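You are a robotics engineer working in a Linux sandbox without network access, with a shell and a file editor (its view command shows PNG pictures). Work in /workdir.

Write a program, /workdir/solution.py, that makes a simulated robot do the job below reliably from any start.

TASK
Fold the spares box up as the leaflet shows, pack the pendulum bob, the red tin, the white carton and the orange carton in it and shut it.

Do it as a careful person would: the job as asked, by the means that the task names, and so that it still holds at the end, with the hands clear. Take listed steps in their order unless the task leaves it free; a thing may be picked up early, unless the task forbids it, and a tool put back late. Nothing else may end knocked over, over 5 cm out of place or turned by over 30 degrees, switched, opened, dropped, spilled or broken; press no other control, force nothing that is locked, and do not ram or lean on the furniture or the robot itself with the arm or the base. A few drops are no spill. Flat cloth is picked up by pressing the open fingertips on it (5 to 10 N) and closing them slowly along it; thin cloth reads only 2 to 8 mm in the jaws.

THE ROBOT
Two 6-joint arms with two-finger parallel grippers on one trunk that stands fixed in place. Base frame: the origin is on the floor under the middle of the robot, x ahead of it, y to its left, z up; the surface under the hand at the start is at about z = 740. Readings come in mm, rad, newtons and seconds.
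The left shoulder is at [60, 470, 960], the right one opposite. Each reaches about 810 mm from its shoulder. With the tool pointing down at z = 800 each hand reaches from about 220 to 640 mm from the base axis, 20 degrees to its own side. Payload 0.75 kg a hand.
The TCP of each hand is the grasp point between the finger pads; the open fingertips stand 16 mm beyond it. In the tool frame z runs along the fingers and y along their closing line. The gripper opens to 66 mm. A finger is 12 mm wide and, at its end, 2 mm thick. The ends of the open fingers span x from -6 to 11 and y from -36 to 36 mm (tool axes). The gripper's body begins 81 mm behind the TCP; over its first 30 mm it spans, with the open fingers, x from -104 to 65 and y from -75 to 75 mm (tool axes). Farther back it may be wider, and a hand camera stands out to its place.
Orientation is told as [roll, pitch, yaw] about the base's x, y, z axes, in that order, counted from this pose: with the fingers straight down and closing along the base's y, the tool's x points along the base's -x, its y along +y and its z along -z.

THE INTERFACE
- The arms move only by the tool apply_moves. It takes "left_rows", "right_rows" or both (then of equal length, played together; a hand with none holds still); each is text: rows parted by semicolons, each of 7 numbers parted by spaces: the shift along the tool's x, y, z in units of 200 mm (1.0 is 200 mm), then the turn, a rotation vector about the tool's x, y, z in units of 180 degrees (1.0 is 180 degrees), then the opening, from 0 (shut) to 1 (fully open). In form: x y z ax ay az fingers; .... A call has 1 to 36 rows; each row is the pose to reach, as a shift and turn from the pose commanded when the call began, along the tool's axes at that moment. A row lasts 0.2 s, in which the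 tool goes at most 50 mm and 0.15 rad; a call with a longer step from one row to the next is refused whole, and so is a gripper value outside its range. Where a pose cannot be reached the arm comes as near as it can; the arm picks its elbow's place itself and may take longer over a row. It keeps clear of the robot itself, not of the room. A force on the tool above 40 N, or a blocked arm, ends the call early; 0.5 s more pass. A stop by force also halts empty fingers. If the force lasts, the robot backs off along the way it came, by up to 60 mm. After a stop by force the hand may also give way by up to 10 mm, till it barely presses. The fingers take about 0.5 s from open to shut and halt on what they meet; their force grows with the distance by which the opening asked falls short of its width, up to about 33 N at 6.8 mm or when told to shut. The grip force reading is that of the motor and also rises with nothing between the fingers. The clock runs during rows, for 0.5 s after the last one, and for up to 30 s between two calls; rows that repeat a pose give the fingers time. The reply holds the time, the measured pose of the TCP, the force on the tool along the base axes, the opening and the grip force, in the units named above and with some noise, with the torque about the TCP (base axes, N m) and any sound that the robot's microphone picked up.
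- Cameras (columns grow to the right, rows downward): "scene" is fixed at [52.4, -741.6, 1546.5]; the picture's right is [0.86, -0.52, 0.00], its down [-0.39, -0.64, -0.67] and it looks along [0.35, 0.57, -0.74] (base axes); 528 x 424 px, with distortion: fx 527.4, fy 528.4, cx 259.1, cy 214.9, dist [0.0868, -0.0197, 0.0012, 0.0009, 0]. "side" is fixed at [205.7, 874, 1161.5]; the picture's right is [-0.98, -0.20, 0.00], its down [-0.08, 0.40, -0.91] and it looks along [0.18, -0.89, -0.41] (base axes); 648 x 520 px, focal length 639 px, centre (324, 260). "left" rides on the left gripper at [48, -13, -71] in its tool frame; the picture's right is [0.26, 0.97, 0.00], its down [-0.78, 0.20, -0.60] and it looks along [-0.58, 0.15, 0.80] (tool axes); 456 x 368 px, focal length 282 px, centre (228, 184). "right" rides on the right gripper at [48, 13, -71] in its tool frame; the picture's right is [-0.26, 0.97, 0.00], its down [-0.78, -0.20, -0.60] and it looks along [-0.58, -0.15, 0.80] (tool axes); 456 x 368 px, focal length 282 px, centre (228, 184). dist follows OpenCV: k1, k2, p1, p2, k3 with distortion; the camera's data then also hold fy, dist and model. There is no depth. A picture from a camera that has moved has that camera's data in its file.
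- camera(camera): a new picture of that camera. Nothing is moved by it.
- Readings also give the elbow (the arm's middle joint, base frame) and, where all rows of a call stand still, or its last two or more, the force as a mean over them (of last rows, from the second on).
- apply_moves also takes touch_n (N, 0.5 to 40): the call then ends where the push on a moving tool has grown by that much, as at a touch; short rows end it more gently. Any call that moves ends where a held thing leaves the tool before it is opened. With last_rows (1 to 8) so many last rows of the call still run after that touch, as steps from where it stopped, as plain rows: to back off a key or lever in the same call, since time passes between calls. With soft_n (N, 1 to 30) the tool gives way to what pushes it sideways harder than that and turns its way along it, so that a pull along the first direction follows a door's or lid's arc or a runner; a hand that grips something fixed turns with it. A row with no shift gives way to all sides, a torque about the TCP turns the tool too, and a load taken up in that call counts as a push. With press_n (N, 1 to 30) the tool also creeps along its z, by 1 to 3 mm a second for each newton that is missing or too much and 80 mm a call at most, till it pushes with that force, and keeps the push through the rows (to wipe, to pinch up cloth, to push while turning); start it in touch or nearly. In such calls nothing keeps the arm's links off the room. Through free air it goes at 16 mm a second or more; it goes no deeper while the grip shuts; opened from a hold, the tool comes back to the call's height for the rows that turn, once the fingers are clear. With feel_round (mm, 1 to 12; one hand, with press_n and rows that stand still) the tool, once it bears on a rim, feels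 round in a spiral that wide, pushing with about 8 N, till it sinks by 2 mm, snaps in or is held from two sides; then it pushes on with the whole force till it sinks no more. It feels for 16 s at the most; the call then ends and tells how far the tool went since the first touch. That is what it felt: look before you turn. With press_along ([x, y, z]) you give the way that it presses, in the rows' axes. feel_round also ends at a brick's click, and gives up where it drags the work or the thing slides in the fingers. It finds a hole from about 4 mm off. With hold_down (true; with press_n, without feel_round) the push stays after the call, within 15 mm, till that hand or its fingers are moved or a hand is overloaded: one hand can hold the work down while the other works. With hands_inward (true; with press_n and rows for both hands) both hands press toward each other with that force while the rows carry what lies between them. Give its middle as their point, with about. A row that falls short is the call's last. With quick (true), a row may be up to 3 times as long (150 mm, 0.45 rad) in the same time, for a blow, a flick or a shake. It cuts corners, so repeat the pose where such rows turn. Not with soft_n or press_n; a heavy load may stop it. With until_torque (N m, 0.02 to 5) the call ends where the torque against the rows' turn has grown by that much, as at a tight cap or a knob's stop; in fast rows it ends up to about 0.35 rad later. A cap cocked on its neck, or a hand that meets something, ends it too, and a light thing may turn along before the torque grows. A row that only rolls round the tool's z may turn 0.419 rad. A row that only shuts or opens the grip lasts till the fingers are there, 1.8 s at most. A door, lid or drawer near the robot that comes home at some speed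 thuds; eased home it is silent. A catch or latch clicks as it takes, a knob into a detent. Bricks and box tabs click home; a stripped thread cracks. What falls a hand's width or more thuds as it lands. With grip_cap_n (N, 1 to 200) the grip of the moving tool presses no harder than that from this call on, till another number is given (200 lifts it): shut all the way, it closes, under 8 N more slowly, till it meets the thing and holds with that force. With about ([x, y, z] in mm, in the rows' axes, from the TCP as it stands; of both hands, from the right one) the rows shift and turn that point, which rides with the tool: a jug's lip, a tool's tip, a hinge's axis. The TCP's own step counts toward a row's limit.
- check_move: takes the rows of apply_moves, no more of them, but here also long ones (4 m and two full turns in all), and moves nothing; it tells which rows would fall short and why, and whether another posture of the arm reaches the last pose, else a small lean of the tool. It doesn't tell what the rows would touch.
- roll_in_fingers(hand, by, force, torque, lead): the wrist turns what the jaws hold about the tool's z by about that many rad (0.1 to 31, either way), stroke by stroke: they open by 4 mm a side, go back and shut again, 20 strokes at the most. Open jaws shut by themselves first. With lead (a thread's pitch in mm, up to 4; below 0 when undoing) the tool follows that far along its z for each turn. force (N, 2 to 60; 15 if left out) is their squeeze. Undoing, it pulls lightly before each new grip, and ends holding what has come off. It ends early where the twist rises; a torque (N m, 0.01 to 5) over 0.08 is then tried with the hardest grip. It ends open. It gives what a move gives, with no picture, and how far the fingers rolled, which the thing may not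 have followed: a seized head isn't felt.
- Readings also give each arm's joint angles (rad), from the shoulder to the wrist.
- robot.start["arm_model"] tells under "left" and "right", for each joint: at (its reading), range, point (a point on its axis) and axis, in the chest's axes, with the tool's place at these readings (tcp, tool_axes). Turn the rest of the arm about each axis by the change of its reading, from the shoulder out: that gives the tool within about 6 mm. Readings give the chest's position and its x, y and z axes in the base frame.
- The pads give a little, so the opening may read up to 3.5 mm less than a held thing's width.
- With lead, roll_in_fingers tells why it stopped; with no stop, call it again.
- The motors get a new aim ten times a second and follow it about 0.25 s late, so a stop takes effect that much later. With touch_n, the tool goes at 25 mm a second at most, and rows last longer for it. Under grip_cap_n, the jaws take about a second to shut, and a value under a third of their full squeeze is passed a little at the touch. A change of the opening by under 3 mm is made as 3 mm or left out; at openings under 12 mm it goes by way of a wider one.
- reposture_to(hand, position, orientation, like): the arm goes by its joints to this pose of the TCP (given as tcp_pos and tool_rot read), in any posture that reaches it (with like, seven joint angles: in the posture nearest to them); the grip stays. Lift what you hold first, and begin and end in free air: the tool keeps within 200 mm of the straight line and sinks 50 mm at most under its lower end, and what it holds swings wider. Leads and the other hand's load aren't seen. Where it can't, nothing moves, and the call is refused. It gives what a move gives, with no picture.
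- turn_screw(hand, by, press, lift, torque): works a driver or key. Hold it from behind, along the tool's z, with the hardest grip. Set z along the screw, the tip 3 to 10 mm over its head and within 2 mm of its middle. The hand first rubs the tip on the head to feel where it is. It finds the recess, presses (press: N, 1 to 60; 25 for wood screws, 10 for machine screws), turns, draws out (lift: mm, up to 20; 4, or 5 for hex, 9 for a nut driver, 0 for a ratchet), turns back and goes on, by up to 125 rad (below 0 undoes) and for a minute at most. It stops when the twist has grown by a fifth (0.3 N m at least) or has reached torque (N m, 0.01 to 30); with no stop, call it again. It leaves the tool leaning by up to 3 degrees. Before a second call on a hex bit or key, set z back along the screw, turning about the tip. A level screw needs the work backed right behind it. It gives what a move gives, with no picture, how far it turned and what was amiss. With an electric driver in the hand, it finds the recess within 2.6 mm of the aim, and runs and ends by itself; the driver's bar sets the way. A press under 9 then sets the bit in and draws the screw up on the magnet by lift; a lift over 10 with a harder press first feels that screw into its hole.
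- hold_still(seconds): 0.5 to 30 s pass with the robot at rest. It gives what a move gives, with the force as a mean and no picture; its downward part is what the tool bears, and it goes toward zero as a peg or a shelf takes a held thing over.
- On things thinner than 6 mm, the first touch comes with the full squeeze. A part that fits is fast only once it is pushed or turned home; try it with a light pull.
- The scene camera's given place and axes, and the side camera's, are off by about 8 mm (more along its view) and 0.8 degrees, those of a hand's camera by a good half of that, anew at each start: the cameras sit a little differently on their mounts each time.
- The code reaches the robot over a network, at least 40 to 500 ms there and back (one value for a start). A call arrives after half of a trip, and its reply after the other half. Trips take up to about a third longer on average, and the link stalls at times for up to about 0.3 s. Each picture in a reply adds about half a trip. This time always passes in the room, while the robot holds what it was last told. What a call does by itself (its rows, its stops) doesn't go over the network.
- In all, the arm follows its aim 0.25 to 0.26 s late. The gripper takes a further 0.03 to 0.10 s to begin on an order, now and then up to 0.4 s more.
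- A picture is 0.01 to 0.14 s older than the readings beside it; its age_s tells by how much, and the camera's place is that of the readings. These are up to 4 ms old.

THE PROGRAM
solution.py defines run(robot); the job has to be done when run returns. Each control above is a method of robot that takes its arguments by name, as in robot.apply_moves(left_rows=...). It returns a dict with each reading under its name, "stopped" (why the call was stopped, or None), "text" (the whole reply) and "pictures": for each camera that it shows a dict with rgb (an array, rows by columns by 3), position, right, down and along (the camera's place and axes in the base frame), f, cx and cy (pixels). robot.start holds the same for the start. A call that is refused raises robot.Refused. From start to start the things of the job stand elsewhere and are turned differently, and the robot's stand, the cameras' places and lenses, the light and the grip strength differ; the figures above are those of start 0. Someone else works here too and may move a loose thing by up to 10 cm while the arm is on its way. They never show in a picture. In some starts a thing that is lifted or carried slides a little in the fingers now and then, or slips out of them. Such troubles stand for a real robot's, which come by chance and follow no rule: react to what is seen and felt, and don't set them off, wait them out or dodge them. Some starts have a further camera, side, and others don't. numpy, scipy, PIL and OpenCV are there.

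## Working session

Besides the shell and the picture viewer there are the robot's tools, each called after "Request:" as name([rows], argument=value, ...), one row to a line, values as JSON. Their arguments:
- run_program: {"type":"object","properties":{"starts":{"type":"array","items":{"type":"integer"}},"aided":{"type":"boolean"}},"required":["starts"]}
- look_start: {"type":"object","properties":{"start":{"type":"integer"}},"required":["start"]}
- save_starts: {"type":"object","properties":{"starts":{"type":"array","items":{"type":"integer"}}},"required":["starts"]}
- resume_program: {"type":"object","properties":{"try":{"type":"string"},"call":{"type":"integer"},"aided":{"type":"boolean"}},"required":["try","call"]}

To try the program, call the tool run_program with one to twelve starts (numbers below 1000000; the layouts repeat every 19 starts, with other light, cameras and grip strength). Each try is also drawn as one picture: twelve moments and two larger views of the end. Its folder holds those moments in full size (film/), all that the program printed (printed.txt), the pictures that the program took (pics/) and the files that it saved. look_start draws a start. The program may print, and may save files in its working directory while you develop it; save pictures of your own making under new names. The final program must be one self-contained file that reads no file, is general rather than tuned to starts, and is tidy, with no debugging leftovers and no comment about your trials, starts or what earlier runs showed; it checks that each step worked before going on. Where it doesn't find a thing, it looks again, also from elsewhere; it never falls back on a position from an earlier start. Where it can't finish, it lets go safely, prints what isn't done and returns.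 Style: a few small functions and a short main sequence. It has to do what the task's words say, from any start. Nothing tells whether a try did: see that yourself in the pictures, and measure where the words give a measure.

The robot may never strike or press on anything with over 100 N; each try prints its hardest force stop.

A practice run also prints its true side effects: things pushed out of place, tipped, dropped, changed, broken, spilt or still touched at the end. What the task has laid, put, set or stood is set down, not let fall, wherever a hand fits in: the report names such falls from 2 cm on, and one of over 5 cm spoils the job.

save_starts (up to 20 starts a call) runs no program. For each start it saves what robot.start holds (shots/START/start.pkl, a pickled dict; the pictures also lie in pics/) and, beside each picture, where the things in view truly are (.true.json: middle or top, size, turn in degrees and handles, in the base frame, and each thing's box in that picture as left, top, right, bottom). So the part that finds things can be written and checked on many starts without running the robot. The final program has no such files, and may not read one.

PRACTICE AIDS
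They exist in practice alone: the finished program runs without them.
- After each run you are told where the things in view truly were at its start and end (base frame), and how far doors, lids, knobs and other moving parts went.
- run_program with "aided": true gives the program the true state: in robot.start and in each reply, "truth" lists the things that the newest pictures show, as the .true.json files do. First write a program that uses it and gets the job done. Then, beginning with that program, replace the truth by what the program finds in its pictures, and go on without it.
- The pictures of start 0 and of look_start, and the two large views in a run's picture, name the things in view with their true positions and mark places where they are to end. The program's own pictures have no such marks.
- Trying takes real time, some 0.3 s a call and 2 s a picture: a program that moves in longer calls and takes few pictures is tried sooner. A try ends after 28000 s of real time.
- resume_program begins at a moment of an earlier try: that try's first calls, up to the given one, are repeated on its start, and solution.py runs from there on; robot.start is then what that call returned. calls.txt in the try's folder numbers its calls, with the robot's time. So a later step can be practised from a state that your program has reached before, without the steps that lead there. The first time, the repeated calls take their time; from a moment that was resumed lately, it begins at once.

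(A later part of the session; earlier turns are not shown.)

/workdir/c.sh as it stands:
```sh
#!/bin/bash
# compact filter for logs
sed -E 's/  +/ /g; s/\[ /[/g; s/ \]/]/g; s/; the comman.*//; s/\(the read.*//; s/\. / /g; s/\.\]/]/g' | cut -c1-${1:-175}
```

```bash
cd /workdir && for d in runs/09[78]_start*; do echo -n "${d#runs/} "; sed -n '/clear_table done/,/fold_front done/p' $d/log.txt | grep -vE "^[0-9]+  |!!" | sed -E 's/^== (\w+) done.*/\U\1/; s/.* cal .*/CAL/; s/^[0-9]+ see LOST.*//; s/^[0-9]+ see.*box [0-9]+ -?[0-9]+ (-?[0-9]+).*/\1/' | grep -v '^$' | uniq | sed 's/CLEAR_TABLE//; s/FOLD_//' | paste -sd' ' | cut -c1-150; done; for s in 44 52; do echo "## $s"; sed -n '/fold_all_ears done/,$p' runs/098_start$s/log.txt | tail -n 27 | ./c.sh 150; done
```

```text
097_start20  -10 -13 -4 CAL -4 -7 -8 -11 -9 -8 -6 SIDES -4 -5 -3 -1 ALL_EARS -1 -2 -1 -2 -1 FRONT
097_start21  -35 -6 CAL -6 -8 -10 -11 -10 -7 SIDES -5 -3 -1 ALL_EARS -1 0 -1 FRONT
097_start22  -16 -6 CAL -6 -8 -9 -10 -7 -6 -4 SIDES -3 -2 -1 ALL_EARS -1 FRONT
097_start29  -35 -3 CAL -3 -5 -7 -6 -5 -3 SIDES -3 -2 ALL_EARS -2 -1 -2 STUCK in fold_front 677 the inner wall has not clicked home
097_start30  2 -1 -2 CAL -2 -4 -7 -8 -10 -8 -6 SIDES -4 -5 -6 -5 -4 -2 ALL_EARS -2 FRONT
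097_start31 
097_start33 
097_start35  12 -1 CAL -1 -3 -4 -3 -2 0 SIDES -1 0 ALL_EARS 0 -1 FRONT
097_start37  -23 -1 -2 CAL -2 -4 -5 -7 -6 -5 -3 SIDES -3 -2 ALL_EARS -2 -1 -2 -1 0 -1 FRONT
098_start42  -14 -4 CAL -4 -6 -8 -10 -8 -7 -6 -4 SIDES -3 ALL_EARS -3 -2 -1 FRONT
098_start44  -7 -6 CAL -6 -8 -9 -12 -9 -7 -5 SIDES -4 -3 -1 ALL_EARS -1 -2 -1 FRONT
098_start45  -23 -2 CAL -2 -4 -5 -7 -6 -3 SIDES -2 -1 -2 -1 ALL_EARS -1 FRONT
098_start46  29 18 17 16 15 STUCK in fold_sides 343 the box could not be slid into reach
098_start47  -14 -6 -5 CAL -5 -8 -10 -12 -15 -14 -13 STUCK in fold_sides 325 the box could not be slid into reach
098_start48 
098_start50  -10 -3 211 matched [47, 111, 99, 112, 123, 140, 161, 97] CAL -3 -5 -7 -9 -6 -5 -4 -3 SIDES -3 -1 ALL_EARS -1 -2 -3 FRONT
098_start51  -12 -1 -2 CAL -2 -4 -5 -8 -6 -5 -3 SIDES -2 0 ALL_EARS 0 -1 0 -1 FRONT
098_start52  -9 -8 -7 CAL -6 -7 -8 -10 -7 -6 -3 SIDES -3 -2 ALL_EARS -2 -1 -2 0 FRONT
098_start53  -26 -5 CAL -5 -7 -8 -9 -10 -8 -7 -6 -4 SIDES -4 -3 -2 ALL_EARS -2 -1 -2 FRONT
098_start55 
098_start56  -23 -3 CAL -3 -4 -6 -7 -5 -2 SIDES -2 -1 -2 -1 ALL_EARS -1 -2 1 0 FRONT
## 44
517 see [-1.2 0.2 0.5] n490 m0.0% box 365 -31 -2 | F=13(-3) T=63(+6) I=13 RS=78 LS=83 RF=77 LF=83(+3)
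524 see [-0.6 0.9 0.4] n467 m0.0% box 365 -31 -2 | F=13(-3) T=63(+6) I~13(-3) RS=78 LS=83 RF=77 LF=83(+3)
528 trued [105.1 53 26.6] [104 51.9 26.6] [25 -20 -4] g 0.0 21.1 box 364 -30 -1 | F=12 T=63 I=13 RS=78 LS=91 RF=77 LF=83
534 see [-0.5 1.3 0.3] n481 m0.1% box 364 -30 -1 | F=13(-3) T=63(+7) I~13(-3) RS=78 LS=84 RF=77 LF=83(+4)
538 trued [-99.7 44.1 29.8] [-101.2 43.4 29.8] [-12 16 3] g 0.0 24.9 box 364 -30 -1 | F=8 T=63 I=13 RS=90 LS=84 RF=77 LF=83
544 see [-0.5 0.8 0.3] n504 m0.1% box 364 -30 -1 | F=13(-3) T=63(+8) I~13(-3) RS=83 LS=84 RF=77 LF=83(+4)
549 stood [6.9 89.5 34.7] [2.2 47.3 67.6] [-6 10 6] g 52.1 1.3 box 365 -30 -1 | F=86 T=60 I=18 RS=81 LS=83 RF=96 LF=91
551 roll [4.1 92.4 27.8] [1.6 48.3 46.6] [-5 8 5] g 46.4 1.5 box 365 -30 -1 | F=84 T=82 I=26 RS=89 LS=88 RF=91 LF=89
553 roll [1.9 90.7 30.4] [0.7 49.3 40] [-7 9 6] g 40.9 0.6 box 365 -30 -1 | F=84 T=88 I=28 RS=90 LS=90 RF=89 LF=89
555 roll [0.9 90 32.6] [0.6 51.1 35.2] [-6 12 6] g 37.4 1.4 box 365 -30 -1 | F=85 T=86 I=39 RS=90 LS=90 RF=89 LF=89
557 roll [0.7 89.2 30.8] [0.8 54 30.6] [-7 12 6] g 33.6 0.6 box 365 -30 -1 | F=88 T=96 I=36 RS=90 LS=90 RF=90 LF=90
559 roll [1 88.4 26.8] [1 56.8 26.7] [3 -6 6] g 30.0 0.4 box 365 -30 -1 | F=90 T=98 I=41 RS=90 LS=90 RF=90 LF=90
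561 roll [2 87.4 25.5] [2.1 62 25.4] [2 -4 9] g 23.8 3.8 box 365 -30 -1 | F=90 T=98 I=51 RS=90 LS=90 RF=90 LF=90
563 roll [1.8 87.3 23.2] [1.9 62.1 23.2] [3 -2 9] g 23.6 3.6 box 365 -30 -1 | F=90 T=98 I=54 RS=90 LS=90 RF=90 LF=90
565 low [2.5 87.2 10.5] [2.6 58.8 10.7] [0 0 8] g 26.8 2.6 box 365 -30 -1 | F=90 T=98 I=58 RS=90 LS=90 RF=90 LF=90
567 squeeze [2.6 86.7 11.7] [2.5 76.7 11.8] [11 -17 -4] g 8.4 28.0 box 365 -30 -1 | F=90 T=72 I=109 RS=88 LS=88 RF=90 LF=90
569 release [-0.1 99.6 11.9] [0 59 11.8] [-9 12 2] g 39.0 0.1 box 365 -30 -1 | F=90 T=70 I=108 RS=88 LS=88 RF=90 LF=90
576 see [-2.5 1.4 0.7] n541 m0.2% box 365 -30 -1 | F=90 T=70(+11) I=108(-10) RS=88 LS=88 RF=90(-6) LF=90(-3)
579 home [20.4 81.3 54] [-19.8 81.1 54] [5 -6 22] g 38.6 0.1 box 365 -30 -1 | F=90 T=70 I=108 RS=88 LS=88 RF=90 LF=90
583 home [20.7 82.5 53.7] [-19.7 82.3 53.6] [4 -5 26] g 38.8 0.7 box 365 -30 -1 | F=90 T=70 I=108 RS=88 LS=88 RF=90 LF=90
587 home [19.6 82.9 53.6] [-20.6 82.9 53.6] [5 -6 24] g 38.6 0.4 box 364 -30 -1 | F=90 T=70 I=107 RS=88 LS=88 RF=90 LF=90
== fold_front done at call 588, 1227 s, real 929 s cpu 72
598 see [-2.1 1.4 0.7] n405 m0.2% box 370 -90 -2 | F~90 RB=77 LB=78
606 see [-2.3 1.7 0.5] n415 m0.1% box 367 -99 -2 | F~90 RB=77 LB=78
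616 see [0.1 0.4 0.1] n399 m0.0% box 363 -62 -2 | F~84(+7) RB=78 LB=79(-3) B=26 LID=13
== raise_lid done at call 616, 1297 s, real 972 s cpu 74
STUCK in fold_tabs 621 the front wall could not be gripped
## 52
483 see [-2 -0.4 0.1] n509 m0.0% box 377 -22 -2 | F=15 T=62(+7) I~12(-5) RS=75 LS=82 RF=76 LF=83
487 trued [103 55.3 18.9] [103.4 53.7 19.1] [26 -19 -6] g 0.0 17.4 box 374 -21 0 | F=12 T=62 I=12 RS=75 LS=91 RF=76 LF=83
493 see [0.2 0.2 -0.5] n531 m0.0% box 374 -20 0 | F=13 T=62(+8) I~12(-5) RS=75 LS=84 RF=76 LF=83(+3)
497 trued [-99.8 42.7 30] [-101.2 42 30] [-12 14 3] g 0.0 16.3 box 374 -20 0 | F=5 T=62 I=12 RS=91 LS=84 RF=75 LF=83
503 see [-0.9 -0 -0.5] n544 m0.0% box 375 -20 0 | F=13(-3) T=62(+9) I~12(-6) RS=81 LS=84 RF=76 LF=83(+3)
508 stood [8.7 85.8 36.2] [3.9 43.9 69.4] [-7 10 6] g 52.0 1.3 box 375 -21 0 | F=89 T=57 I=14 RS=80 LS=82 RF=102 LF=96
510 roll [7.2 90.7 30.1] [5 46.6 49.2] [-5 6 5] g 46.5 0.9 box 375 -21 0 | F=84 T=82 I=21 RS=88 LS=88 RF=95 LF=89
512 roll [6.6 91 28.1] [4.9 47.7 41.2] [-6 9 4] g 43.7 0.5 box 375 -21 0 | F=85 T=90 I=23 RS=90 LS=90 RF=91 LF=89
514 roll [4.8 88.3 32.1] [4.4 48.5 36.3] [-6 9 6] g 38.4 1.6 box 375 -21 0 | F=86 T=89 I=34 RS=90 LS=90 RF=89 LF=89
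516 roll [4.6 87.9 32.3] [4.8 50.4 32.4] [-6 10 4] g 35.9 4.1 box 375 -21 0 | F=87 T=88 I=41 RS=90 LS=90 RF=89 LF=89
518 roll [4.5 86.6 27.4] [4.7 56.2 27.4] [4 -4 8] g 28.8 1.9 box 375 -21 0 | F=90 T=98 I=41 RS=90 LS=90 RF=90 LF=90
!! 519 STOP row 1 (left hand): the held thing left the tool
!! 520 STOP row 1 (left hand): the held thing left the tool
522 roll [3.2 89.3 21.8] [3.3 60.8 21.9] [4 -5 4] g 26.9 1.5 box 375 -21 0 | F=89 T=97 I=56 RS=90 LS=90 RF=90 LF=90
524 low [1.8 90 7.3] [2 57.1 7.3] [-6 8 6] g 31.3 0.8 box 375 -21 0 | F=89 T=97 I=60 RS=90 LS=90 RF=90 LF=90
526 squeeze [-1.1 87.1 8.4] [-1.1 77 8.5] [6 -12 0] g 8.5 15.8 box 374 -19 0 | F=90 T=73 I=107 RS=88 LS=88 RF=90 LF=90
!! 527 heard: click, click
528 release [-0.2 100.9 10.5] [0 60.9 10.4] [-8 11 2] g 38.4 0.1 box 374 -19 0 | F=90 T=80 I=99 RS=89 LS=89 RF=90 LF=90
535 see [-2.4 0.3 0.1] n617 m0.2% box 374 -20 0 | F=90 T=80 I=99 RS=89 LS=89 RF=90(-6) LF=90(-3)
538 home [17.9 80.3 51.9] [-23 80.4 51.9] [6 -7 19] g 39.3 0.1 box 374 -20 0 | F=90 T=90 I=89 RS=89 LS=89 RF=90 LF=90
== fold_front done at call 539, 1169 s, real 869 s cpu 73
548 see [-1.9 0.8 0.2] n455 m0.1% box 375 -87 0 | F~89 RB=76 LB=78
556 see [-1.7 1.2 -0.2] n380 m0.0% box 373 -97 0 | F~89 RB=76 LB=78
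566 see [-1.1 -0.6 -0.2] n518 m0.0% box 371 -100 0 | F~90 RB=76 LB=78 B=3(+5) LID=17(-7)
576 see [-1.3 -0.8 0.7] n467 m0.0% box 368 -100 -1 | F~90 RB=76 LB=78 B=5(+3) LID=17(-3)
586 see [-2.5 -0.3 0.7] n424 m0.1% box 367 -101 -1 | F~90(-4) RB=76 LB=78 B=8(+3) LID=17(-4)
STUCK in raise_lid 586 the lid could not be raised
```

```bash
cd /workdir && for d in runs/09[678]_start*; do o=$(grep -E " (squeeze|release|home) |click" $d/log.txt | sed -E 's/  +/ /g; s/\[ /[/g; s/ \]/]/g' | sed -E 's/^[0-9]+ squeeze \[(\S+) (\S+) (\S+)\] \[\S+ (\S+) (\S+)\].* g (\S+) (\S+) .*T.([0-9]+) I.([0-9]+).*/sq u\1 v\2 z\5 g\6,\7 T\8 I\9;/; s/^[0-9]+ (release|home) .*T.([0-9]+) I.([0-9]+).*/\1 \2,\3;/; s/!!.*/CLICK/' | paste -sd' '); [ -n "$o" ] && echo "${d#runs/0} $o"; done; for s in 51 53; do echo "## $s"; sed -n '/pack done/,$p' runs/098_start$s/log.txt | ./c.sh 150 | head -n 24;  tail -n 4 runs/098_start$s/log.txt | ./c.sh 150; done
```

```text
96_start19 sq u0.9 v86.1 z10.4 g8.3,26.4 T72 I108; release 76,102; CLICK home 86,93;
96_start22 sq u-8.1 v94.6 z4.3 g30.6,29.2 T28 I117; release 26,106; sq u-2.2 v86.3 z5.6 g8.1,32.3 T58 I121; release 46,105; sq u-2.2 v87.9 z3.9 g8.4,19.7 T59 I121; release 46,103; sq u-1.8 v87.3 z6.6 g8.8,9.2 T60 I120; release 47,103; sq u-2. v86.9 z4. g8.1,26.6 T58 I121; release 47,103; sq u-4.9 v88.2 z4.5 g8.8,11.8 T60 I120; release 47,103; sq u-1.8 v88.9 z3.5 g8.4,24.2 T58 I121; release 47,102; STUCK in fold_front 746 the inner wall has not clicked home
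96_start23 sq u1.2 v87.4 z10.1 g8.4,27.2 T72 I108; CLICK release 81,98; home 89,90;
96_start24 sq u-3.2 v87.2 z5.4 g8.4,21.2 T73 I107; CLICK release 81,98; home 88,91;
96_start25 sq u-4.2 v87.6 z3.1 g8.7,11.6 T60 I120; release 49,103; sq u-2.9 v87.5 z3.2 g8.7,11.0 T60 I120; release 46,102; sq u-0.5 v87.7 z4.5 g8.7,9.9 T60 I120; release 47,102; sq u-3.4 v88.8 z3.5 g8.7,10.5 T60 I120; release 47,102; sq u2.2 v86.6 z8.6 g8.7,9.7 T60 I120; release 47,100; sq u-1.5 v86.7 z5.5 g8.3,21.1 T59 I120; release 48,102; sq u0.6 v88.2 z4.2 g8.5,20.9 T59 I120; release 46,102; STUCK in fold_front 783 the inner wall has not clicked home
97_start20 sq u-1.9 v85.6 z8.7 g8.2,24.4 T71 I109; release 70,109; home 70,108; home 70,108; home 70,108; CLICK
97_start21 sq u1.1 v86.9 z9.1 g8.1,29.9 T72 I108; release 70,108; home 70,108; home 70,108; home 70,107; CLICK
97_start22 sq u0.5 v86.8 z8.9 g8.4,25.5 T72 I108; release 70,108; home 70,108; home 70,108; home 70,107; CLICK
97_start29 STUCK in fold_front 677 the inner wall has not clicked home
97_start30 sq u1.8 v87.3 z8.9 g8.4,23.0 T71 I110; release 70,109; home 70,108; home 70,108; home 70,108; CLICK
97_start35 sq u-2. v90. z4.9 g8.5,15.5 T72 I109; release 70,108; home 70,108; home 70,108; home 70,107; CLICK
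97_start37 sq u2.3 v87.4 z8.7 g8.4,23.5 T72 I108; CLICK release 81,98; home 89,90;
98_start42 sq u-0.6 v87.3 z8.1 g8.6,13.8 T74 I107; release 79,100; CLICK home 89,90;
98_start44 sq u2.6 v86.7 z11.8 g8.4,28.0 T72 I109; release 70,108; home 70,108; home 70,108; home 70,107;
98_start45 sq u3.2 v85.9 z12.5 g8.5,21.3 T72 I108; release 78,101; CLICK home 85,94;
98_start50 sq u0.1 v86.5 z9.4 g8.2,30.4 T72 I108; CLICK release 80,98; home 89,90;
98_start51 sq u-0.6 v86.8 z10.5 g8.1,30.1 T72 I108; release 80,99; home 89,90; home 90,89; home 90,89;
98_start52 sq u-1.1 v87.1 z8.5 g8.5,15.8 T73 I107; CLICK release 80,99; home 90,89;
98_start53 sq u-0.3 v86.2 z10.4 g8.4,27.7 T72 I108; CLICK release 80,99; home 89,90;
98_start56 sq u1.7 v86.2 z11.2 g8.3,25.8 T71 I109; CLICK release 80,99; home 90,90;
## 51
== pack done at call 797, 1976 s, real 1359 s cpu 90
802 see [-2.1 -1.1 -0.1] n372 m0.0% box 373 48 2 | RB=77 LB=80(-5) B=12(+3) LID=16(-3) LW=88 RW=88(+3) FL=78
806 steady [2.6 88.6 44] [0.3 78.5 53.1] [-4 4 10] g 12.2 4.8 box 374 47 2 | RB=77 LB=80 B~12 LID~16 LW~88 RW~88 FL~78
810 push (40, 20, 132) [8.6 -197.6 140.2] [-13 -197.7 140.4] [-1 -2 -9] g 20.0 0.1 box 374 47 2 | RB~77 LB~80 B~12 LID=48 LW=88 RW=88 FL=78
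812 push (52, 30, 115) [8.2 -141.1 147] [-13.4 -141.2 147.2] [-2 -3 -6] g 20.0 0.1 box 374 47 2 | RB~77 LB~80 B~12 LID=67 LW=88 RW=88 FL=78
814 push (55, 38, 70) [9.5 -121.8 108.9] [-12.1 -121.9 109] [-7 -9 4] g 20.0 0.2 box 374 47 2 | RB~77 LB~80 B=24 LID=75 LW=88 RW=88 FL=78
816 push (58, 36, 24) [10.3 -120.2 64.9] [-11.3 -120.3 65] [-6 -8 5] g 20.0 0.0 box 374 47 2 | RB=82 LB=82 B=28 LID=81 LW~88 RW=88 FL~78
818 push (75, 34, 20) [13.4 -108.1 66.6] [-8.8 -108 66.7] [-10 -19 10] g 20.6 1.8 box 376 49 3 | RB=96 LB=97 B=43 LID=74 LW~88 RW=88 FL~78
820 push (90, 36, 20) [25.3 -100.5 67.7] [2.8 -99.9 67.6] [-11 -27 16] g 20.9 3.0 box 384 56 5 | RB=97 LB=102 B=44 LID=73 LW~88 RW=88 FL~78
822 push (90, 44, 24) [28.6 -98.1 69] [6.1 -97.4 68.9] [-6 -25 11] g 20.9 2.3 box 386 57 5 | RB=97 LB=108 B=46 LID=72 LW~88 RW=87 FL~78
824 push (90, 50, 42) [8.2 -61.6 79] [-13.4 -61.7 79.1] [-8 -10 4] g 20.0 0.2 box 379 55 1 | RB=89 LB=92 B=78 LID=58 LW~88 RW=87 FL~78
826 push (90, 58, 55) [6.4 -49 75.1] [-15.1 -49.2 75.3] [-9 -12 3] g 20.0 0.0 box 379 55 1 | RB=89 LB~92 B=84 LID=62 LW~88 RW=87 FL=78
828 push (90, 58, 75) [6.3 -31.9 85.6] [-15.3 -31.9 85.7] [-9 -12 2] g 20.0 0.0 box 379 55 1 | RB=89 LB~92 B=85 LID=62 LW~88 RW=87 FL=78
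830 push (90, 60, 95) [5.9 -12.9 92.9] [-15.7 -12.9 93.1] [-10 -13 2] g 20.0 0.1 box 379 55 1 | RB~89 LB~92 B=85 LID=65 LW=91 RW=87 FL=78
832 push (90, 62, 92) [4.7 -12 88.2] [-16.9 -12.4 88.3] [-2 -3 5] g 20.0 0.5 box 379 55 1 | RB~89 LB~92 B=84 LID=69 LW=91 RW=87 FL=78
!! 833 STOP row 4 (left hand): the held thing left the tool
837 tuck [0.5 68.2 90.1] [0.5 66.9 91] [-6 9 4] g 0.0 25.1 box 375 55 3 | RB~89 LB~92 B=85 LID=72 LW=91 RW=87 FL=118
839 tucked [-1.4 75.2 54.8] [-1.4 73.9 55.7] [-1 4 4] g 0.0 25.5 box 375 53 3 | RB~89 LB~92 B=86 LID=84 LW=90 RW=87 FL=114
842 pressed [8.8 8.6 60.8] [-12.7 8.4 60.7] [4 5 16] g 20.0 0.1 box 376 54 3 | RB=91 LB~92 B=91 LID=85 LW=90 RW=88 FL=94
849 see [-2.6 -4.1 -0.3] n317 m1.3% box 376 54 3 | RB=86(-10) LB=86(-11) B=50(+7) LID=50(-7) LW=90(-5) RW=88(+3) FL=85(-4)
849 see LOST [-3.1 -22.3 0.1] n269 m0.1% box 376 54 3 | RB=86(-9) LB=86(-9) B=50(+30) LID=50(+44) LW=90(-4) RW=88(+3) FL=85(-6)
== shut done at call 850, 2074 s, real 1440 s cpu 94
ALL DONE
849 see [-2.6 -4.1 -0.3] n317 m1.3% box 376 54 3 | RB=86(-10) LB=86(-11) B=50(+7) LID=50(-7) LW=90(-5) RW=88(+3) FL=85(-4)
849 see LOST [-3.1 -22.3 0.1] n269 m0.1% box 376 54 3 | RB=86(-9) LB=86(-9) B=50(+30) LID=50(+44) LW=90(-4) RW=88(+3) FL=85(-6)
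== shut done at call 850, 2074 s, real 1440 s cpu 94
ALL DONE
## 53
== pack done at call 812, 1831 s, real 1300 s cpu 103
817 see [-0.3 -1.4 -0.4] n460 m0.0% box 372 45 0 | RB=80 LB=79 B=18 LID=15 LW=88 RW=87(+3) FL=76
821 steady [2.9 89.2 45.2] [0.6 79.1 54.3] [-6 8 15] g 12.2 3.4 box 372 45 0 | RB=80 LB=79 B~18 LID~15 LW~88 RW~87 FL~76
825 push (40, 20, 132) [9.6 -198 139.4] [-11.8 -197.9 139.7] [0 -1 -9] g 19.8 0.1 box 372 44 0 | RB~80 LB~79 B~18 LID=43 LW=88 RW=87 FL=76
827 push (52, 30, 115) [8.8 -142.4 146.1] [-12.6 -142.4 146.3] [-4 -4 -5] g 19.8 0.0 box 372 44 0 | RB~80 LB~79 B~18 LID=61 LW=88 RW=87 FL=76
829 push (55, 38, 70) [11 -119.8 106.8] [-10.4 -119.7 106.9] [-8 -7 4] g 19.8 0.0 box 372 44 0 | RB~80 LB~79 B=51 LID=42 LW=88 RW=87 FL=76
831 push (58, 36, 24) [10.7 -118.7 62.3] [-10.7 -118.6 62.4] [-8 -8 4] g 19.8 0.0 box 372 44 0 | RB=87 LB=87 B=56 LID=40 LW~88 RW=87 FL~76
833 push (75, 34, 20) [7.5 -99.1 64.7] [-13.9 -99.2 64.9] [-7 -8 5] g 19.8 0.1 box 373 44 0 | RB=88 LB=88 B=73 LID=40 LW~88 RW=87 FL~76
835 push (90, 36, 20) [7.8 -80.9 62.9] [-13.9 -81 63] [-7 -9 6] g 20.1 0.2 box 373 44 0 | RB=90 LB=90 B=90 LID=40 LW~88 RW=87 FL~76
837 push (90, 44, 24) [8.3 -77.8 61.7] [-13.1 -77.7 62] [-3 -6 0] g 19.8 0.0 box 373 44 0 | RB=90 LB=90 B=90 LID=46 LW~88 RW~87 FL=76
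839 push (90, 50, 42) [11.2 -66.7 69.1] [-10.5 -66.6 69.5] [-6 -9 1] g 20.1 0.3 box 373 45 0 | RB=90 LB=90 B=90 LID=51 LW~88 RW~87 FL=76
841 push (90, 58, 55) [11.7 -51.6 73.6] [-9.7 -51.5 74] [-10 -13 4] g 19.8 0.1 box 373 45 0 | RB=90 LB=90 B=90 LID=60 LW~88 RW~87 FL=76
843 push (90, 58, 75) [12.2 -34.4 83.6] [-9.2 -34.2 83.9] [-10 -13 2] g 19.8 0.0 box 373 45 0 | RB~90 LB~90 B=90 LID=58 LW=88 RW=87 FL=76
845 push (90, 60, 95) [11.3 -15.4 90.7] [-10.1 -15.3 90.9] [-11 -14 3] g 19.8 0.1 box 373 45 0 | RB~90 LB~90 B=90 LID=61 LW=88 RW=87 FL=76
847 push (90, 62, 92) [12.1 -12.6 89.4] [-9.6 -12.6 89.5] [2 1 5] g 20.1 0.7 box 373 45 0 | RB~90 LB~90 B=90 LID=63 LW=88 RW=87 FL=76
!! 848 STOP row 4 (left hand): the held thing left the tool
852 tuck [1.5 69 91.6] [1.5 67.7 92.5] [-5 9 5] g 0.0 22.8 box 372 48 1 | RB~90 LB~90 B=90 LID=66 LW=88 RW=87 FL=117
854 tucked [-1 73.3 55.9] [-1 72.1 56.8] [1 1 5] g 0.0 23.4 box 372 48 1 | RB~90 LB~90 B=88 LID=82 LW=88 RW=88 FL=114
857 pressed [10.1 4.5 55.4] [-11.3 4.5 55.4] [-3 -4 9] g 19.8 0.0 box 372 48 1 | RB=90 LB~90 B=90 LID=90 LW=88 RW=88 FL=90
864 see [0.7 -0.1 -0.1] n400 m0.0% box 372 49 1 | RB=86(-9) LB=86(-8) B=51(-3) LID=52(+3) LW=88 RW=88 FL=84(-5)
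868 steady [5.6 87.3 45] [3.3 77.2 54.2] [-4 6 13] g 12.2 4.1 box 372 48 1 | RB=86 LB=86 B~51 LID~52 LW~88 RW~88 FL~84
872 push (75, 34, 20) [7.5 -96.3 69.7] [-14.2 -96.2 69.8] [-8 -8 5] g 20.1 0.1 box 372 48 1 | RB=88 LB=88 B=68 LID=54 LW~88 RW=88 FL~84
874 push (90, 36, 20) [7 -78.6 68.2] [-14.7 -78.4 68.4] [-8 -9 5] g 20.1 0.0 box 372 48 1 | RB=89 LB=89 B=81 LID=60 LW~88 RW~88 FL=84
876 push (90, 44, 24) [6.8 -74.3 66.8] [-14.9 -74.3 67.1] [-4 -5 -1] g 20.1 0.0 box 372 48 1 | RB=89 LB=89 B=84 LID=62 LW~88 RW~88 FL=84
930 tucked [6.8 79.1 55.7] [6.8 77.8 56.7] [1 5 7] g 0.0 21.3 box 376 46 1 | RB~89 LB~89 B=91 LID=75 LW=88 RW=88 FL=94
933 pressed [17 10 77.9] [-4.7 10.1 77.6] [-6 -11 31] g 20.1 0.4 box 380 53 1 | RB~89 LB~89 B=91 LID=75 LW=88 RW=88 FL=93
940 see [0.7 -4.7 -0.1] n372 m0.2% box 381 55 1 | RB=87(-9) LB=87(-9) B=52(+3) LID=54 LW=88 RW=88(+3) FL=84
STUCK in shut 940 the lid is not shut
```

```bash
cd /workdir
for d in runs/09[5678]_start*; do grep -A2 -E " tucked " $d/log.txt | head -3 | sed -E 's/  +/ /g; s/\[ /[/g' | sed -E 's/^[0-9]+ (\w+) \[\S+ \S+ (\S+)\].* B.([0-9]+).* LID.([0-9]+).* FL.([0-9]+).*/\1 z\2 \3,\4,\5/' | paste -sd' ' | sed "s|^\(.\)|${d#runs/0} \1|" | grep .; done; for s in 20 21 22 30 35; do grep -E "click|fold_front done|raise_lid done" runs/097_start$s/log.txt | cut -c1-32 | paste -sd' '; done; sed -n '549,560p' runs/097_start20/calls.txt | cut -c1-60; grep -B1 -A6 "fold_front done" runs/097_start20/log.txt | ./c.sh 100; grep -n -i "lock\|latch" old/close2.py old/*.md 2>/dev/null | head
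```

```text
95_start10 tucked z56.2 87,92,88 pressed z52.6 91,92,89 815 see [-2.5 -0.4 1. ] n309 m0.1% box 368 50 -1 | RB=89(-8) LB=89(-5) B=87 LID=92(-7) LW=88 RW=88 FL=88(-11)
96_start19 700 tucked [-2.5 73.7 55. ] [-2.5 72.4 55.9] [1 2 5] g 0.0 24.3 box 365 48 2 | RB~90 LB~90 B=87 LID=83 LW=88 RW=88 FL=114 pressed z51.7 88,95,85 see z-0.4 88,94,85
96_start24 tucked z55.3 91,75,97 pressed z51.5 90,92,88 see z-0.3 87,92,88
97_start20 tucked z56.1 88,90,90 pressed z50.7 90,92,88 see z-0.1 87,92,88
97_start21 tucked z54.4 91,75,97 pressed z50.4 90,92,89 see z-0.1 87,91,88
97_start22 tucked z51.8 90,83,113 pressed z52.7 91,92,89 see z-0.5 87,91,88
97_start30 927 tucked [0.3 73.6 55. ] [0.3 72.3 55.9] [1 1 5] g 0.0 23.0 box 369 32 0 | RB~90 LB~90 B=87 LID=88 LW=88 RW=88 FL=93 pressed z51.2 90,92,88 see z0.1 87,92,88
97_start35 tucked z52.6 86,80,117 pressed z52.7 88,95,85 see z0.1 88,95,85
98_start42 tucked z59.7 91,74,93 pressed z77.2 91,75,92 see z0.9 50,43,85
98_start45 tucked z56.8 89,79,114 pressed z52.5 90,92,89 see z-0.4 90,92,88
98_start50 tucked z54.1 88,82,113 pressed z52.8 89,93,87 808 see [-2.8 -1.2 0. ] n368 m0.1% box 366 43 1 | RB=90(-6) LB=90(-7) B=89 LID=93(-4) LW=88 RW=88 FL~87(-10)
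98_start51 tucked z54.8 86,84,114 pressed z60.8 91,85,94 see z-0.3 50,50,85
98_start53 tucked z55.9 88,82,114 pressed z55.4 90,90,90 see z-0.1 51,52,84
98_start56 tucked z55.8 86,83,115 pressed z50.6 88,95,85 see z0.2 88,94,86
== fold_front done at call 535,  !! 555 heard: click, click == raise_lid done at call 562, 1
== fold_front done at call 567,  !! 588 heard: click, click == raise_lid done at call 595, 1
== fold_front done at call 541,  !! 563 heard: click, click == raise_lid done at call 570, 1
== fold_front done at call 559,  == raise_lid done at call 587, 1 !! 616 heard: click, click
== fold_front done at call 500,  == raise_lid done at call 527, 1 !! 530 heard: click, click
549 1252.7 s apply_moves
550 1252.9 s camera
551 1256.2 s apply_moves
552 1256.4 s camera
553 1260.5 s apply_moves
554 1263.9 s apply_moves
555 1269.5 s apply_moves
556 1273.8 s apply_moves
557 1276.5 s apply_moves
558 1282.0 s apply_moves
559 1285.4 s apply_moves
560 1285.6 s camera
534 home [21.7 82.2 52.8] [-18.6 82 52.8] [4 -4 22] g 38.7 0.6 box 365 -25 -1 | F=90 T=70 I=108 RS=8
== fold_front done at call 535, 1217 s, real 851 s cpu 64
544 see [-0.7 -0.3 -0.2] n380 m0.1% box 368 -84 -1 | F~90 RB=77 LB=77
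552 see [-1.3 0.3 0.4] n398 m0.1% box 367 -96 -2 | F~90 RB=77 LB=77
!! 555 heard: click, click
562 see [-0.7 -0 0.4] n434 m0.0% box 366 -95 -2 | F~90 RB=79 LB=78(-3) B=20(+3) LID=15(-5)
== raise_lid done at call 562, 1288 s, real 893 s cpu 66
570 see [-0.5 -0.9 -0.3] n399 m0.0% box 363 -54 0 | B~20 LID~15
```

```bash
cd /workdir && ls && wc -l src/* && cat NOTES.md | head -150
```

```text
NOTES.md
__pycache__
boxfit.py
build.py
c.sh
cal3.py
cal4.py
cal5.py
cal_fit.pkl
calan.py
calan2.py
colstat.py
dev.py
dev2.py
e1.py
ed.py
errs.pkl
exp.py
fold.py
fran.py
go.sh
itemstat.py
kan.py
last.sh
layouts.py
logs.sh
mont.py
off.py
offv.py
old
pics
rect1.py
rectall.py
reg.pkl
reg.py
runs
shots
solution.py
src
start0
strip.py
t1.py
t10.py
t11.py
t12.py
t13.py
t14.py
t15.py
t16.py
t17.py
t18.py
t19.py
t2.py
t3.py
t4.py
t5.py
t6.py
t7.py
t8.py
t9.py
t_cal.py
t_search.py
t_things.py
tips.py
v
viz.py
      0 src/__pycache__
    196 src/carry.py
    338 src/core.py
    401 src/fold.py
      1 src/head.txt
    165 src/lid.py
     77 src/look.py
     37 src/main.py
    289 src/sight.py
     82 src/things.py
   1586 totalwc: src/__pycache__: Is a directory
```

```bash
cd /workdir && cat src/head.txt src/core.py src/main.py
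```

```text
"""Fold the spares box up, pack four things in it and shut it."""
import re
from collections import Counter, namedtuple
from itertools import islice, product

import numpy as np
import cv2
from scipy.spatial.transform import Rotation

DEG = np.pi / 180
X, Y, Z = np.eye(3)
TABLE = 740.0
JOINTS = [0, 1, 3, 4, 5, 6]
GAP = 66.0
TIP = np.array([2.7, 0.0, 16.0])
STIFFNESS = np.array([82, 295, 283, 46, 60, 15])
STAND = (180, 842)
REST = {"left": (320, 400, 960), "right": (300, -570, 980)}
HULL = np.array([(x, y, z) for y0, z, xs in ((36, 16, (-2, 8)), (75, -75, (-30, 35)), (25, -65, (65,)), (25, -90, (-104,)), (30, -200, (-30, 30)))
                 for x in xs for y in (-y0, y0)], float)
Row = namedtuple("Row", "aim grip sense wanted load")
Spot = namedtuple("Spot", "T grip load", defaults=[np.zeros(6)])


def vec(*a):
    return np.array(a, float)


def unit(a):
    return a / np.linalg.norm(a)


def turn(axis, degrees):
    return cv2.Rodrigues(unit(vec(*axis)) * degrees * DEG)[0]


def cos_sin(degrees):
    return np.cos(degrees * DEG), np.sin(degrees * DEG)


def heading(way):
    return np.arctan2(way[1], way[0]) / DEG


def lean(toward, degrees):
    """The way that fingers point when they lean by so much from straight down, their tips toward a direction."""
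    return unit(toward * (1, 1, 0)) * np.sin(degrees * DEG) - Z * np.cos(degrees * DEG)


def rotvec(R):
    return Rotation.from_matrix(R).as_rotvec()


def frame(p=(0, 0, 0), R=np.eye(3)):
    T = np.eye(4)
    T[:3, :3], T[:3, 3] = R, p
    return T


def twist(x):
    return frame(x[:3], cv2.Rodrigues(vec(*x[3:6]))[0])


def untwist(T):
    return np.r_[T[:3, 3], rotvec(T[:3, :3])]


def camera_frame(picture):
    axes = np.column_stack([picture[name] for name in ("right", "down", "along")])
    return frame(picture["position"], Rotation.from_matrix(axes).as_matrix())


def inv(T):
    return frame(-T[:3, :3].T @ T[:3, 3], T[:3, :3].T)


def put(T, points):
    return np.asarray(points, float) @ T[:3, :3].T + T[:3, 3]


def about(point, R):
    return frame(point - R @ point, R)


def blend(A, B, t):
    R = A[:3, :3] @ cv2.Rodrigues(t * rotvec(A[:3, :3].T @ B[:3, :3]))[0]
    return frame(A[:3, 3] + t * (B[:3, 3] - A[:3, 3]), R)


def clear_of_stand(T):
    points = put(T, HULL)
    return bool(np.all((points[:, 0] > STAND[0]) | (points[:, 2] > STAND[1])))


class Arm:
    """One arm: its kinematics, the errors of its readings, and moves that allow for joint friction."""

    def __init__(self, rig, side):
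        model = rig.robot.start["arm_model"][side]
        chest = vec(*rig.robot.start["chest position"])
        self.rig, self.side = rig, side
        self.zero = vec(*model["at"])[JOINTS]
        self.limits = np.array(model["range"])[JOINTS]
        self.points = np.array(model["point"])[JOINTS] + chest
        self.axes = np.array([unit(vec(*a)) for a in np.array(model["axis"])[JOINTS]])
        self.home = frame(model["tcp"] + chest, Rotation.from_matrix(np.array(model["tool_axes"]).T).as_matrix())
        self.errors = np.zeros(17)
        self.mount = inv(self.forward(self.q)[0]) @ camera_frame(rig.robot.start["pictures"][side])
        self.row = Row(self.q, 1.0, np.zeros(6), self.q, np.zeros(6))

    def read(self, key):
        return self.rig.last[f"{self.side}_{key}"]

    @property
    def q(self):
        return vec(*self.read("joint angles"))[JOINTS]

    @property
    def grip(self):
        return self.row.grip

    @property
    def pose(self):
        return self.truly(self.q)[0]

    @property
    def width(self):
        return self.read("grip_width")

    def tip(self, finger=0):
        return tip_of(self.pose, self.width / GAP, finger)

    def out_to(self, point):
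        """The level way from the shoulder to a point."""
        return (point - self.points[1]) * (1, 1, 0)

    def truly(self, q, errors=None):
        """Where the tool really is at readings q, and its Jacobian: the errors are joint offsets, then the shoulder's shift and tilt."""
        errors = self.errors if errors is None else errors
        T, J, _ = self.forward(q + errors[:6])
        return frame(self.points[1]) @ twist([*errors[6:11], 0]) @ frame(-self.points[1]) @ T, J

    def eye(self, q, errors=None):
        """Where the hand's camera really is at readings q: the last six errors are those of its mount."""
        errors = self.errors if errors is None else errors
        return self.truly(q, errors)[0] @ self.mount @ twist(errors[11:])

    def forward(self, q):
        T, points, axes = np.eye(4), np.zeros((6, 3)), np.zeros((6, 3))
        for j in range(6):
            points[j], axes[j] = put(T, self.points[j]), T[:3, :3] @ self.axes[j]
            T = T @ about(self.points[j], cv2.Rodrigues(self.axes[j] * (q[j] - self.zero[j]))[0])
        T = T @ self.home
        return T, np.vstack([np.cross(axes, T[:3, 3] - points).T, axes.T]), points

    def solve(self, goal, q):
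        """Joint readings near q that put the tool truly at goal, and what is left over in mm."""
        weight = vec(1, 1, 1, 150, 150, 150)
        for _ in range(40):
            T, J = self.truly(q)
            miss = weight * np.r_[goal[:3, 3] - T[:3, 3], rotvec(goal[:3, :3] @ T[:3, :3].T)]
            if np.linalg.norm(miss) < 0.05:
                break
            J = J * weight[:, None]
            dq = np.linalg.solve(J.T @ J + 20 * np.eye(6), J.T @ miss)
            q = np.clip(q + dq * min(1, 0.3 / np.abs(dq).max()), self.limits[:, 0] + 0.04, self.limits[:, 1] - 0.04)
        return q, np.linalg.norm(miss)

    def lag(self, q, sense, press=0):
        """By how much each joint trails its aim when it has last moved in the given sense; pressing down takes weight off the gears."""
        points = self.forward(q)[2]
        reach, borne = np.linalg.norm((points[4] - points[1])[:2]) / 500, max(0.2, abs(1 - press / 14))
        return sense * vec(3, 12 * reach * borne, 8.5 * borne, 4.5, 4.5, 4.5) / 1000 + vec(0, -2 * reach, 0, 0, -1, 0) / 1000

    def plan(self, way, step, spin, slack):
        """Rows along straight lines through way, a list of Spots."""
        rows = [self.row]
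        last = Spot(self.truly(self.row.wanted)[0], self.grip, self.row.load)
        for goal in way:
            count = max(rows_between(last.T, goal.T, step, spin), int(np.ceil(np.linalg.norm((goal.load - last.load)[:3]) / 10)))
            for t in np.arange(1, count + 1) / count:
                q, miss = self.solve(blend(last.T, goal.T, t), rows[-1].wanted)
                if miss > slack:
                    raise Stuck(f"the {self.side} hand cannot reach {goal.T[:3, 3].round()}")
                rows += self.onward(rows[-1], q, last.grip + t * (goal.grip - last.grip), last.load + t * (goal.load - last.load))
            last = goal
        return rows[1:]

    def onward(self, row, q, grip, load=np.zeros(6)):
        """The rows after a row that bring the joints to q while the tool pushes with a load."""
        sense = np.clip(row.sense + (q - row.wanted) / 0.001, -1, 1)
        aim = q + self.lag(q, sense, -load[2]) + self.truly(q)[1].T @ load / 1000 / STIFFNESS
        return self.toward(row.aim, Row(aim, grip, sense, q, load))

    def toward(self, aim, row):
        """Rows that are short enough, from an aim to a row."""
        parts = rows_between(self.forward(aim)[0], self.forward(row.aim)[0], 46, 8)
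        return [row._replace(aim=aim + share * (row.aim - aim)) for share in np.arange(1, parts + 1) / parts]

    def text(self, rows):
        back, lines = inv(self.forward(self.row.aim)[0]), []
        for row in rows:
            T = back @ self.forward(row.aim)[0]
            lines.append(" ".join(f"{x:.6f}" for x in [*T[:3, 3] / 200, *rotvec(T[:3, :3]) / np.pi, np.clip(row.grip, 0, 1)]))
        return ";".join(lines)

    def move(self, *way, **options):
        return self.rig.move({self: way}, **options)

    def posture(self, T, near=None):
        """Joint readings that put the tool at T with the wrist well inside its range, or None."""
        q = vec(heading(self.out_to(T[:3, 3])) * DEG * self.axes[0, 2], 0.5, 1.4, 0, 1.2, 0)
        tilt = self.truly(q)[0][:3, :3].T @ T[:3, :3]
        q[5] = np.arctan2(tilt[1, 0] - tilt[0, 1], tilt[0, 0] + tilt[1, 1]) * np.sign(self.axes[5] @ self.home[:3, 2])
        q, miss = self.solve(T, q if near is None else near)
        return q if miss < 1 and q[4] > 0.3 and abs(q[5]) < 2.9 and clear_of_stand(T) else None

    def strain(self, *way):
        """How far the wrist has to twist to follow a way; infinite if it is out of reach."""
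        q, most = None, 0
        for spot in way:
            q = self.posture(spot.T, q)
            if q is None:
                return np.inf
            most = max(most, abs(q[5]))
        return most

    def reaches(self, *way):
        return self.strain(*way) < np.inf

    def swing(self, row, goal, grip):
        """The rows after a row that turn the joints evenly to goal, but do not let the tool sag."""
        rows, (A, B) = [row], (self.truly(q)[0] for q in (row.wanted, goal))
        count = max(rows_between(A, B, 36, 7), int(abs(goal - row.wanted).max() / 0.13))
        for t in np.arange(1, count + 1) / count:
            q = row.wanted + t * (goal - row.wanted)
            q = self.solve(raised(Spot(self.truly(q)[0], 0), A[2, 3] + t * (B[2, 3] - A[2, 3])).T, q)[0]
            rows += self.onward(rows[-1], q, row.grip + t * (grip - row.grip))
        return rows[1:]

    def rest(self):
        self.fly(Spot(frame(REST[self.side], aimed(Y)), 1))
        self.rig.abroad.discard(self)

    def travel(self, *way, over=None, stay=False):
        """Fly somewhere, once the other arm is out of the way; that one may stay if it has said so."""
        for arm in self.rig.abroad - {self}:
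            arm.rest()
        self.rig.abroad = set() if stay else {self}
        self.fly(*way, over=over)

    def fly(self, *way, over=None):
        """Move through free air, above the box or above a given height."""
        over = self.rig.headroom if over is None else over
        if not self.reaches(*way):
            raise Stuck(f"the {self.side} hand cannot reach {way[-1].T[:3, 3].round()}")
        for _ in range(2):
            rows = self.plan([raised(Spot(self.truly(self.row.wanted)[0], self.grip), over)], 36, 7, np.inf)
            q = self.posture(way[0].T)
            for spot in (raised(way[0], over), *way):
                near = self.posture(spot.T, q)
                if near is not None:
                    rows, q = rows + self.swing(rows[-1], near, spot.grip), near
            if self.rig.play({self: rows}, free=True):
                return
        raise Stuck(f"the {self.side} arm is blocked")


def raised(spot, height):
    return spot._replace(T=frame(Z * max(height - spot.T[2, 3], 0)) @ spot.T)


def rows_between(A, B, step, spin):
    shift, angle = np.linalg.norm(B[:3, 3] - A[:3, 3]), np.linalg.norm(rotvec(A[:3, :3].T @ B[:3, :3]))
    return int(max(shift / step, angle / (spin * DEG))) + 1


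class Stuck(Exception):
    """The job cannot go on."""


class Rig:
    """The robot with its two arms and its newest readings."""

    def __init__(self, robot):
        self.robot, self.last, self.headroom, self.heard = robot, robot.start, TABLE + 100, ""
        self.left, self.right = Arm(self, "left"), Arm(self, "right")
        self.abroad = {self.left, self.right}

    def move(self, ways, step=30, spin=6, free=False, **options):
        """Take the arms along their ways together; in free air a way may fall short."""
        return self.play({arm: arm.plan(way, step, spin, np.inf if free else 12) for arm, way in ways.items()}, free, **options)

    def play(self, plans, free, **options):
        """Play the arms' rows; false if a force stopped them. A stop sets the aims of both arms to where they are."""
        moved = list(plans)
        while any(plans.values()):
            length = min(36, max(map(len, plans.values())))
            part = {arm: (rows + [rows[-1] if rows else arm.row] * length)[:length] for arm, rows in plans.items()}
            self.last = self.robot.apply_moves(**{f"{arm.side}_rows": arm.text(rows) for arm, rows in part.items()}, **options)
            self.heard += str(self.last.get("heard", ""))
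            stopped = self.last["stopped"]
            slipped = re.search(r"row (\d+).*held thing", stopped or "")
            done = int(slipped[1]) if slipped else length
            for arm, rows in part.items():
                arm.row, plans[arm] = rows[done - 1], plans[arm][done:]
            for arm in (self.left, self.right) if stopped else ():
                if slipped:
                    plans[arm] = arm.toward(arm.q, arm.row) + plans.get(arm, [])
                arm.row = arm.row._replace(aim=arm.q, wanted=arm.q, load=np.zeros(6))
            if stopped and not slipped:
                return False
        for arm in moved if free else ():
            arm.row = arm.row._replace(aim=arm.q + arm.lag(arm.q, arm.row.sense), wanted=arm.q, load=np.zeros(6))
        return True


def hand(tip, R, grip, finger=0, push=np.zeros(3)):
    """The Spot that puts a fingertip at tip, pushing with a force: finger is +1 or -1 along the tool's y, or 0 for their middle."""
    lever = R @ (TIP + Y * finger * (grip * GAP / 2 + 0.8))
    return Spot(frame(tip - lever, R), grip, np.r_[push, np.cross(lever, push)])


def tip_of(T, grip, finger=0):
    return put(T, TIP + Y * finger * (grip * GAP / 2 + 0.8))


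def aimed(closing, pointing=-Z):
    """The tool's axes for fingers that point as given and close as nearly as can be along closing."""
    z = unit(pointing)
    y = unit(closing - (closing @ z) * z)
    return np.column_stack([np.cross(y, z), y, z])


def note(*args):
    note.hook(*args)


note.hook = lambda *args: None
from lid import *


def fold_sides(job):
    job.see(job.right, -30)
    place_box(job, FAR_SIDE)
    calibrate_arms(job)
    fold_side(job, "left side", FAR_SIDE, 146)
    fold_side(job, "right side", NEAR_SIDE, 139)


def fold_all_ears(job):
    place_box(job, BACK_EARS)
    fold_ears(job, "back", job.right, Pin(job.left, job.box, 60, 40), -70)
    lift_inner_wall(job)
    place_box(job, FRONT)
    fold_ears(job, "front", job.left, Pin(job.right, job.box, -35, 30), 90)


STEPS = [find_blank, clear_table, fold_sides, fold_all_ears, fold_front, raise_lid, fold_tabs, pack, shut]


def let_go(rig):
    for arm in (rig.left, rig.right):
        loose = Spot(arm.pose, max(arm.grip, min(arm.width / GAP + 0.2, 1)))
        arm.move(loose, loose, raised(loose, rig.headroom + 30), step=20, free=True)


def run(robot):
    job = Job(robot)
    for number, step in enumerate(STEPS):
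        try:
            step(job)
        except (Stuck, robot.Refused) as reason:
            print(f"Stopped, as {reason}. Not done:", ", ".join(left.__name__.replace("_", " ") for left in STEPS[number:]))
            return let_go(job.rig)
    print("The box is folded, packed and shut.")
```

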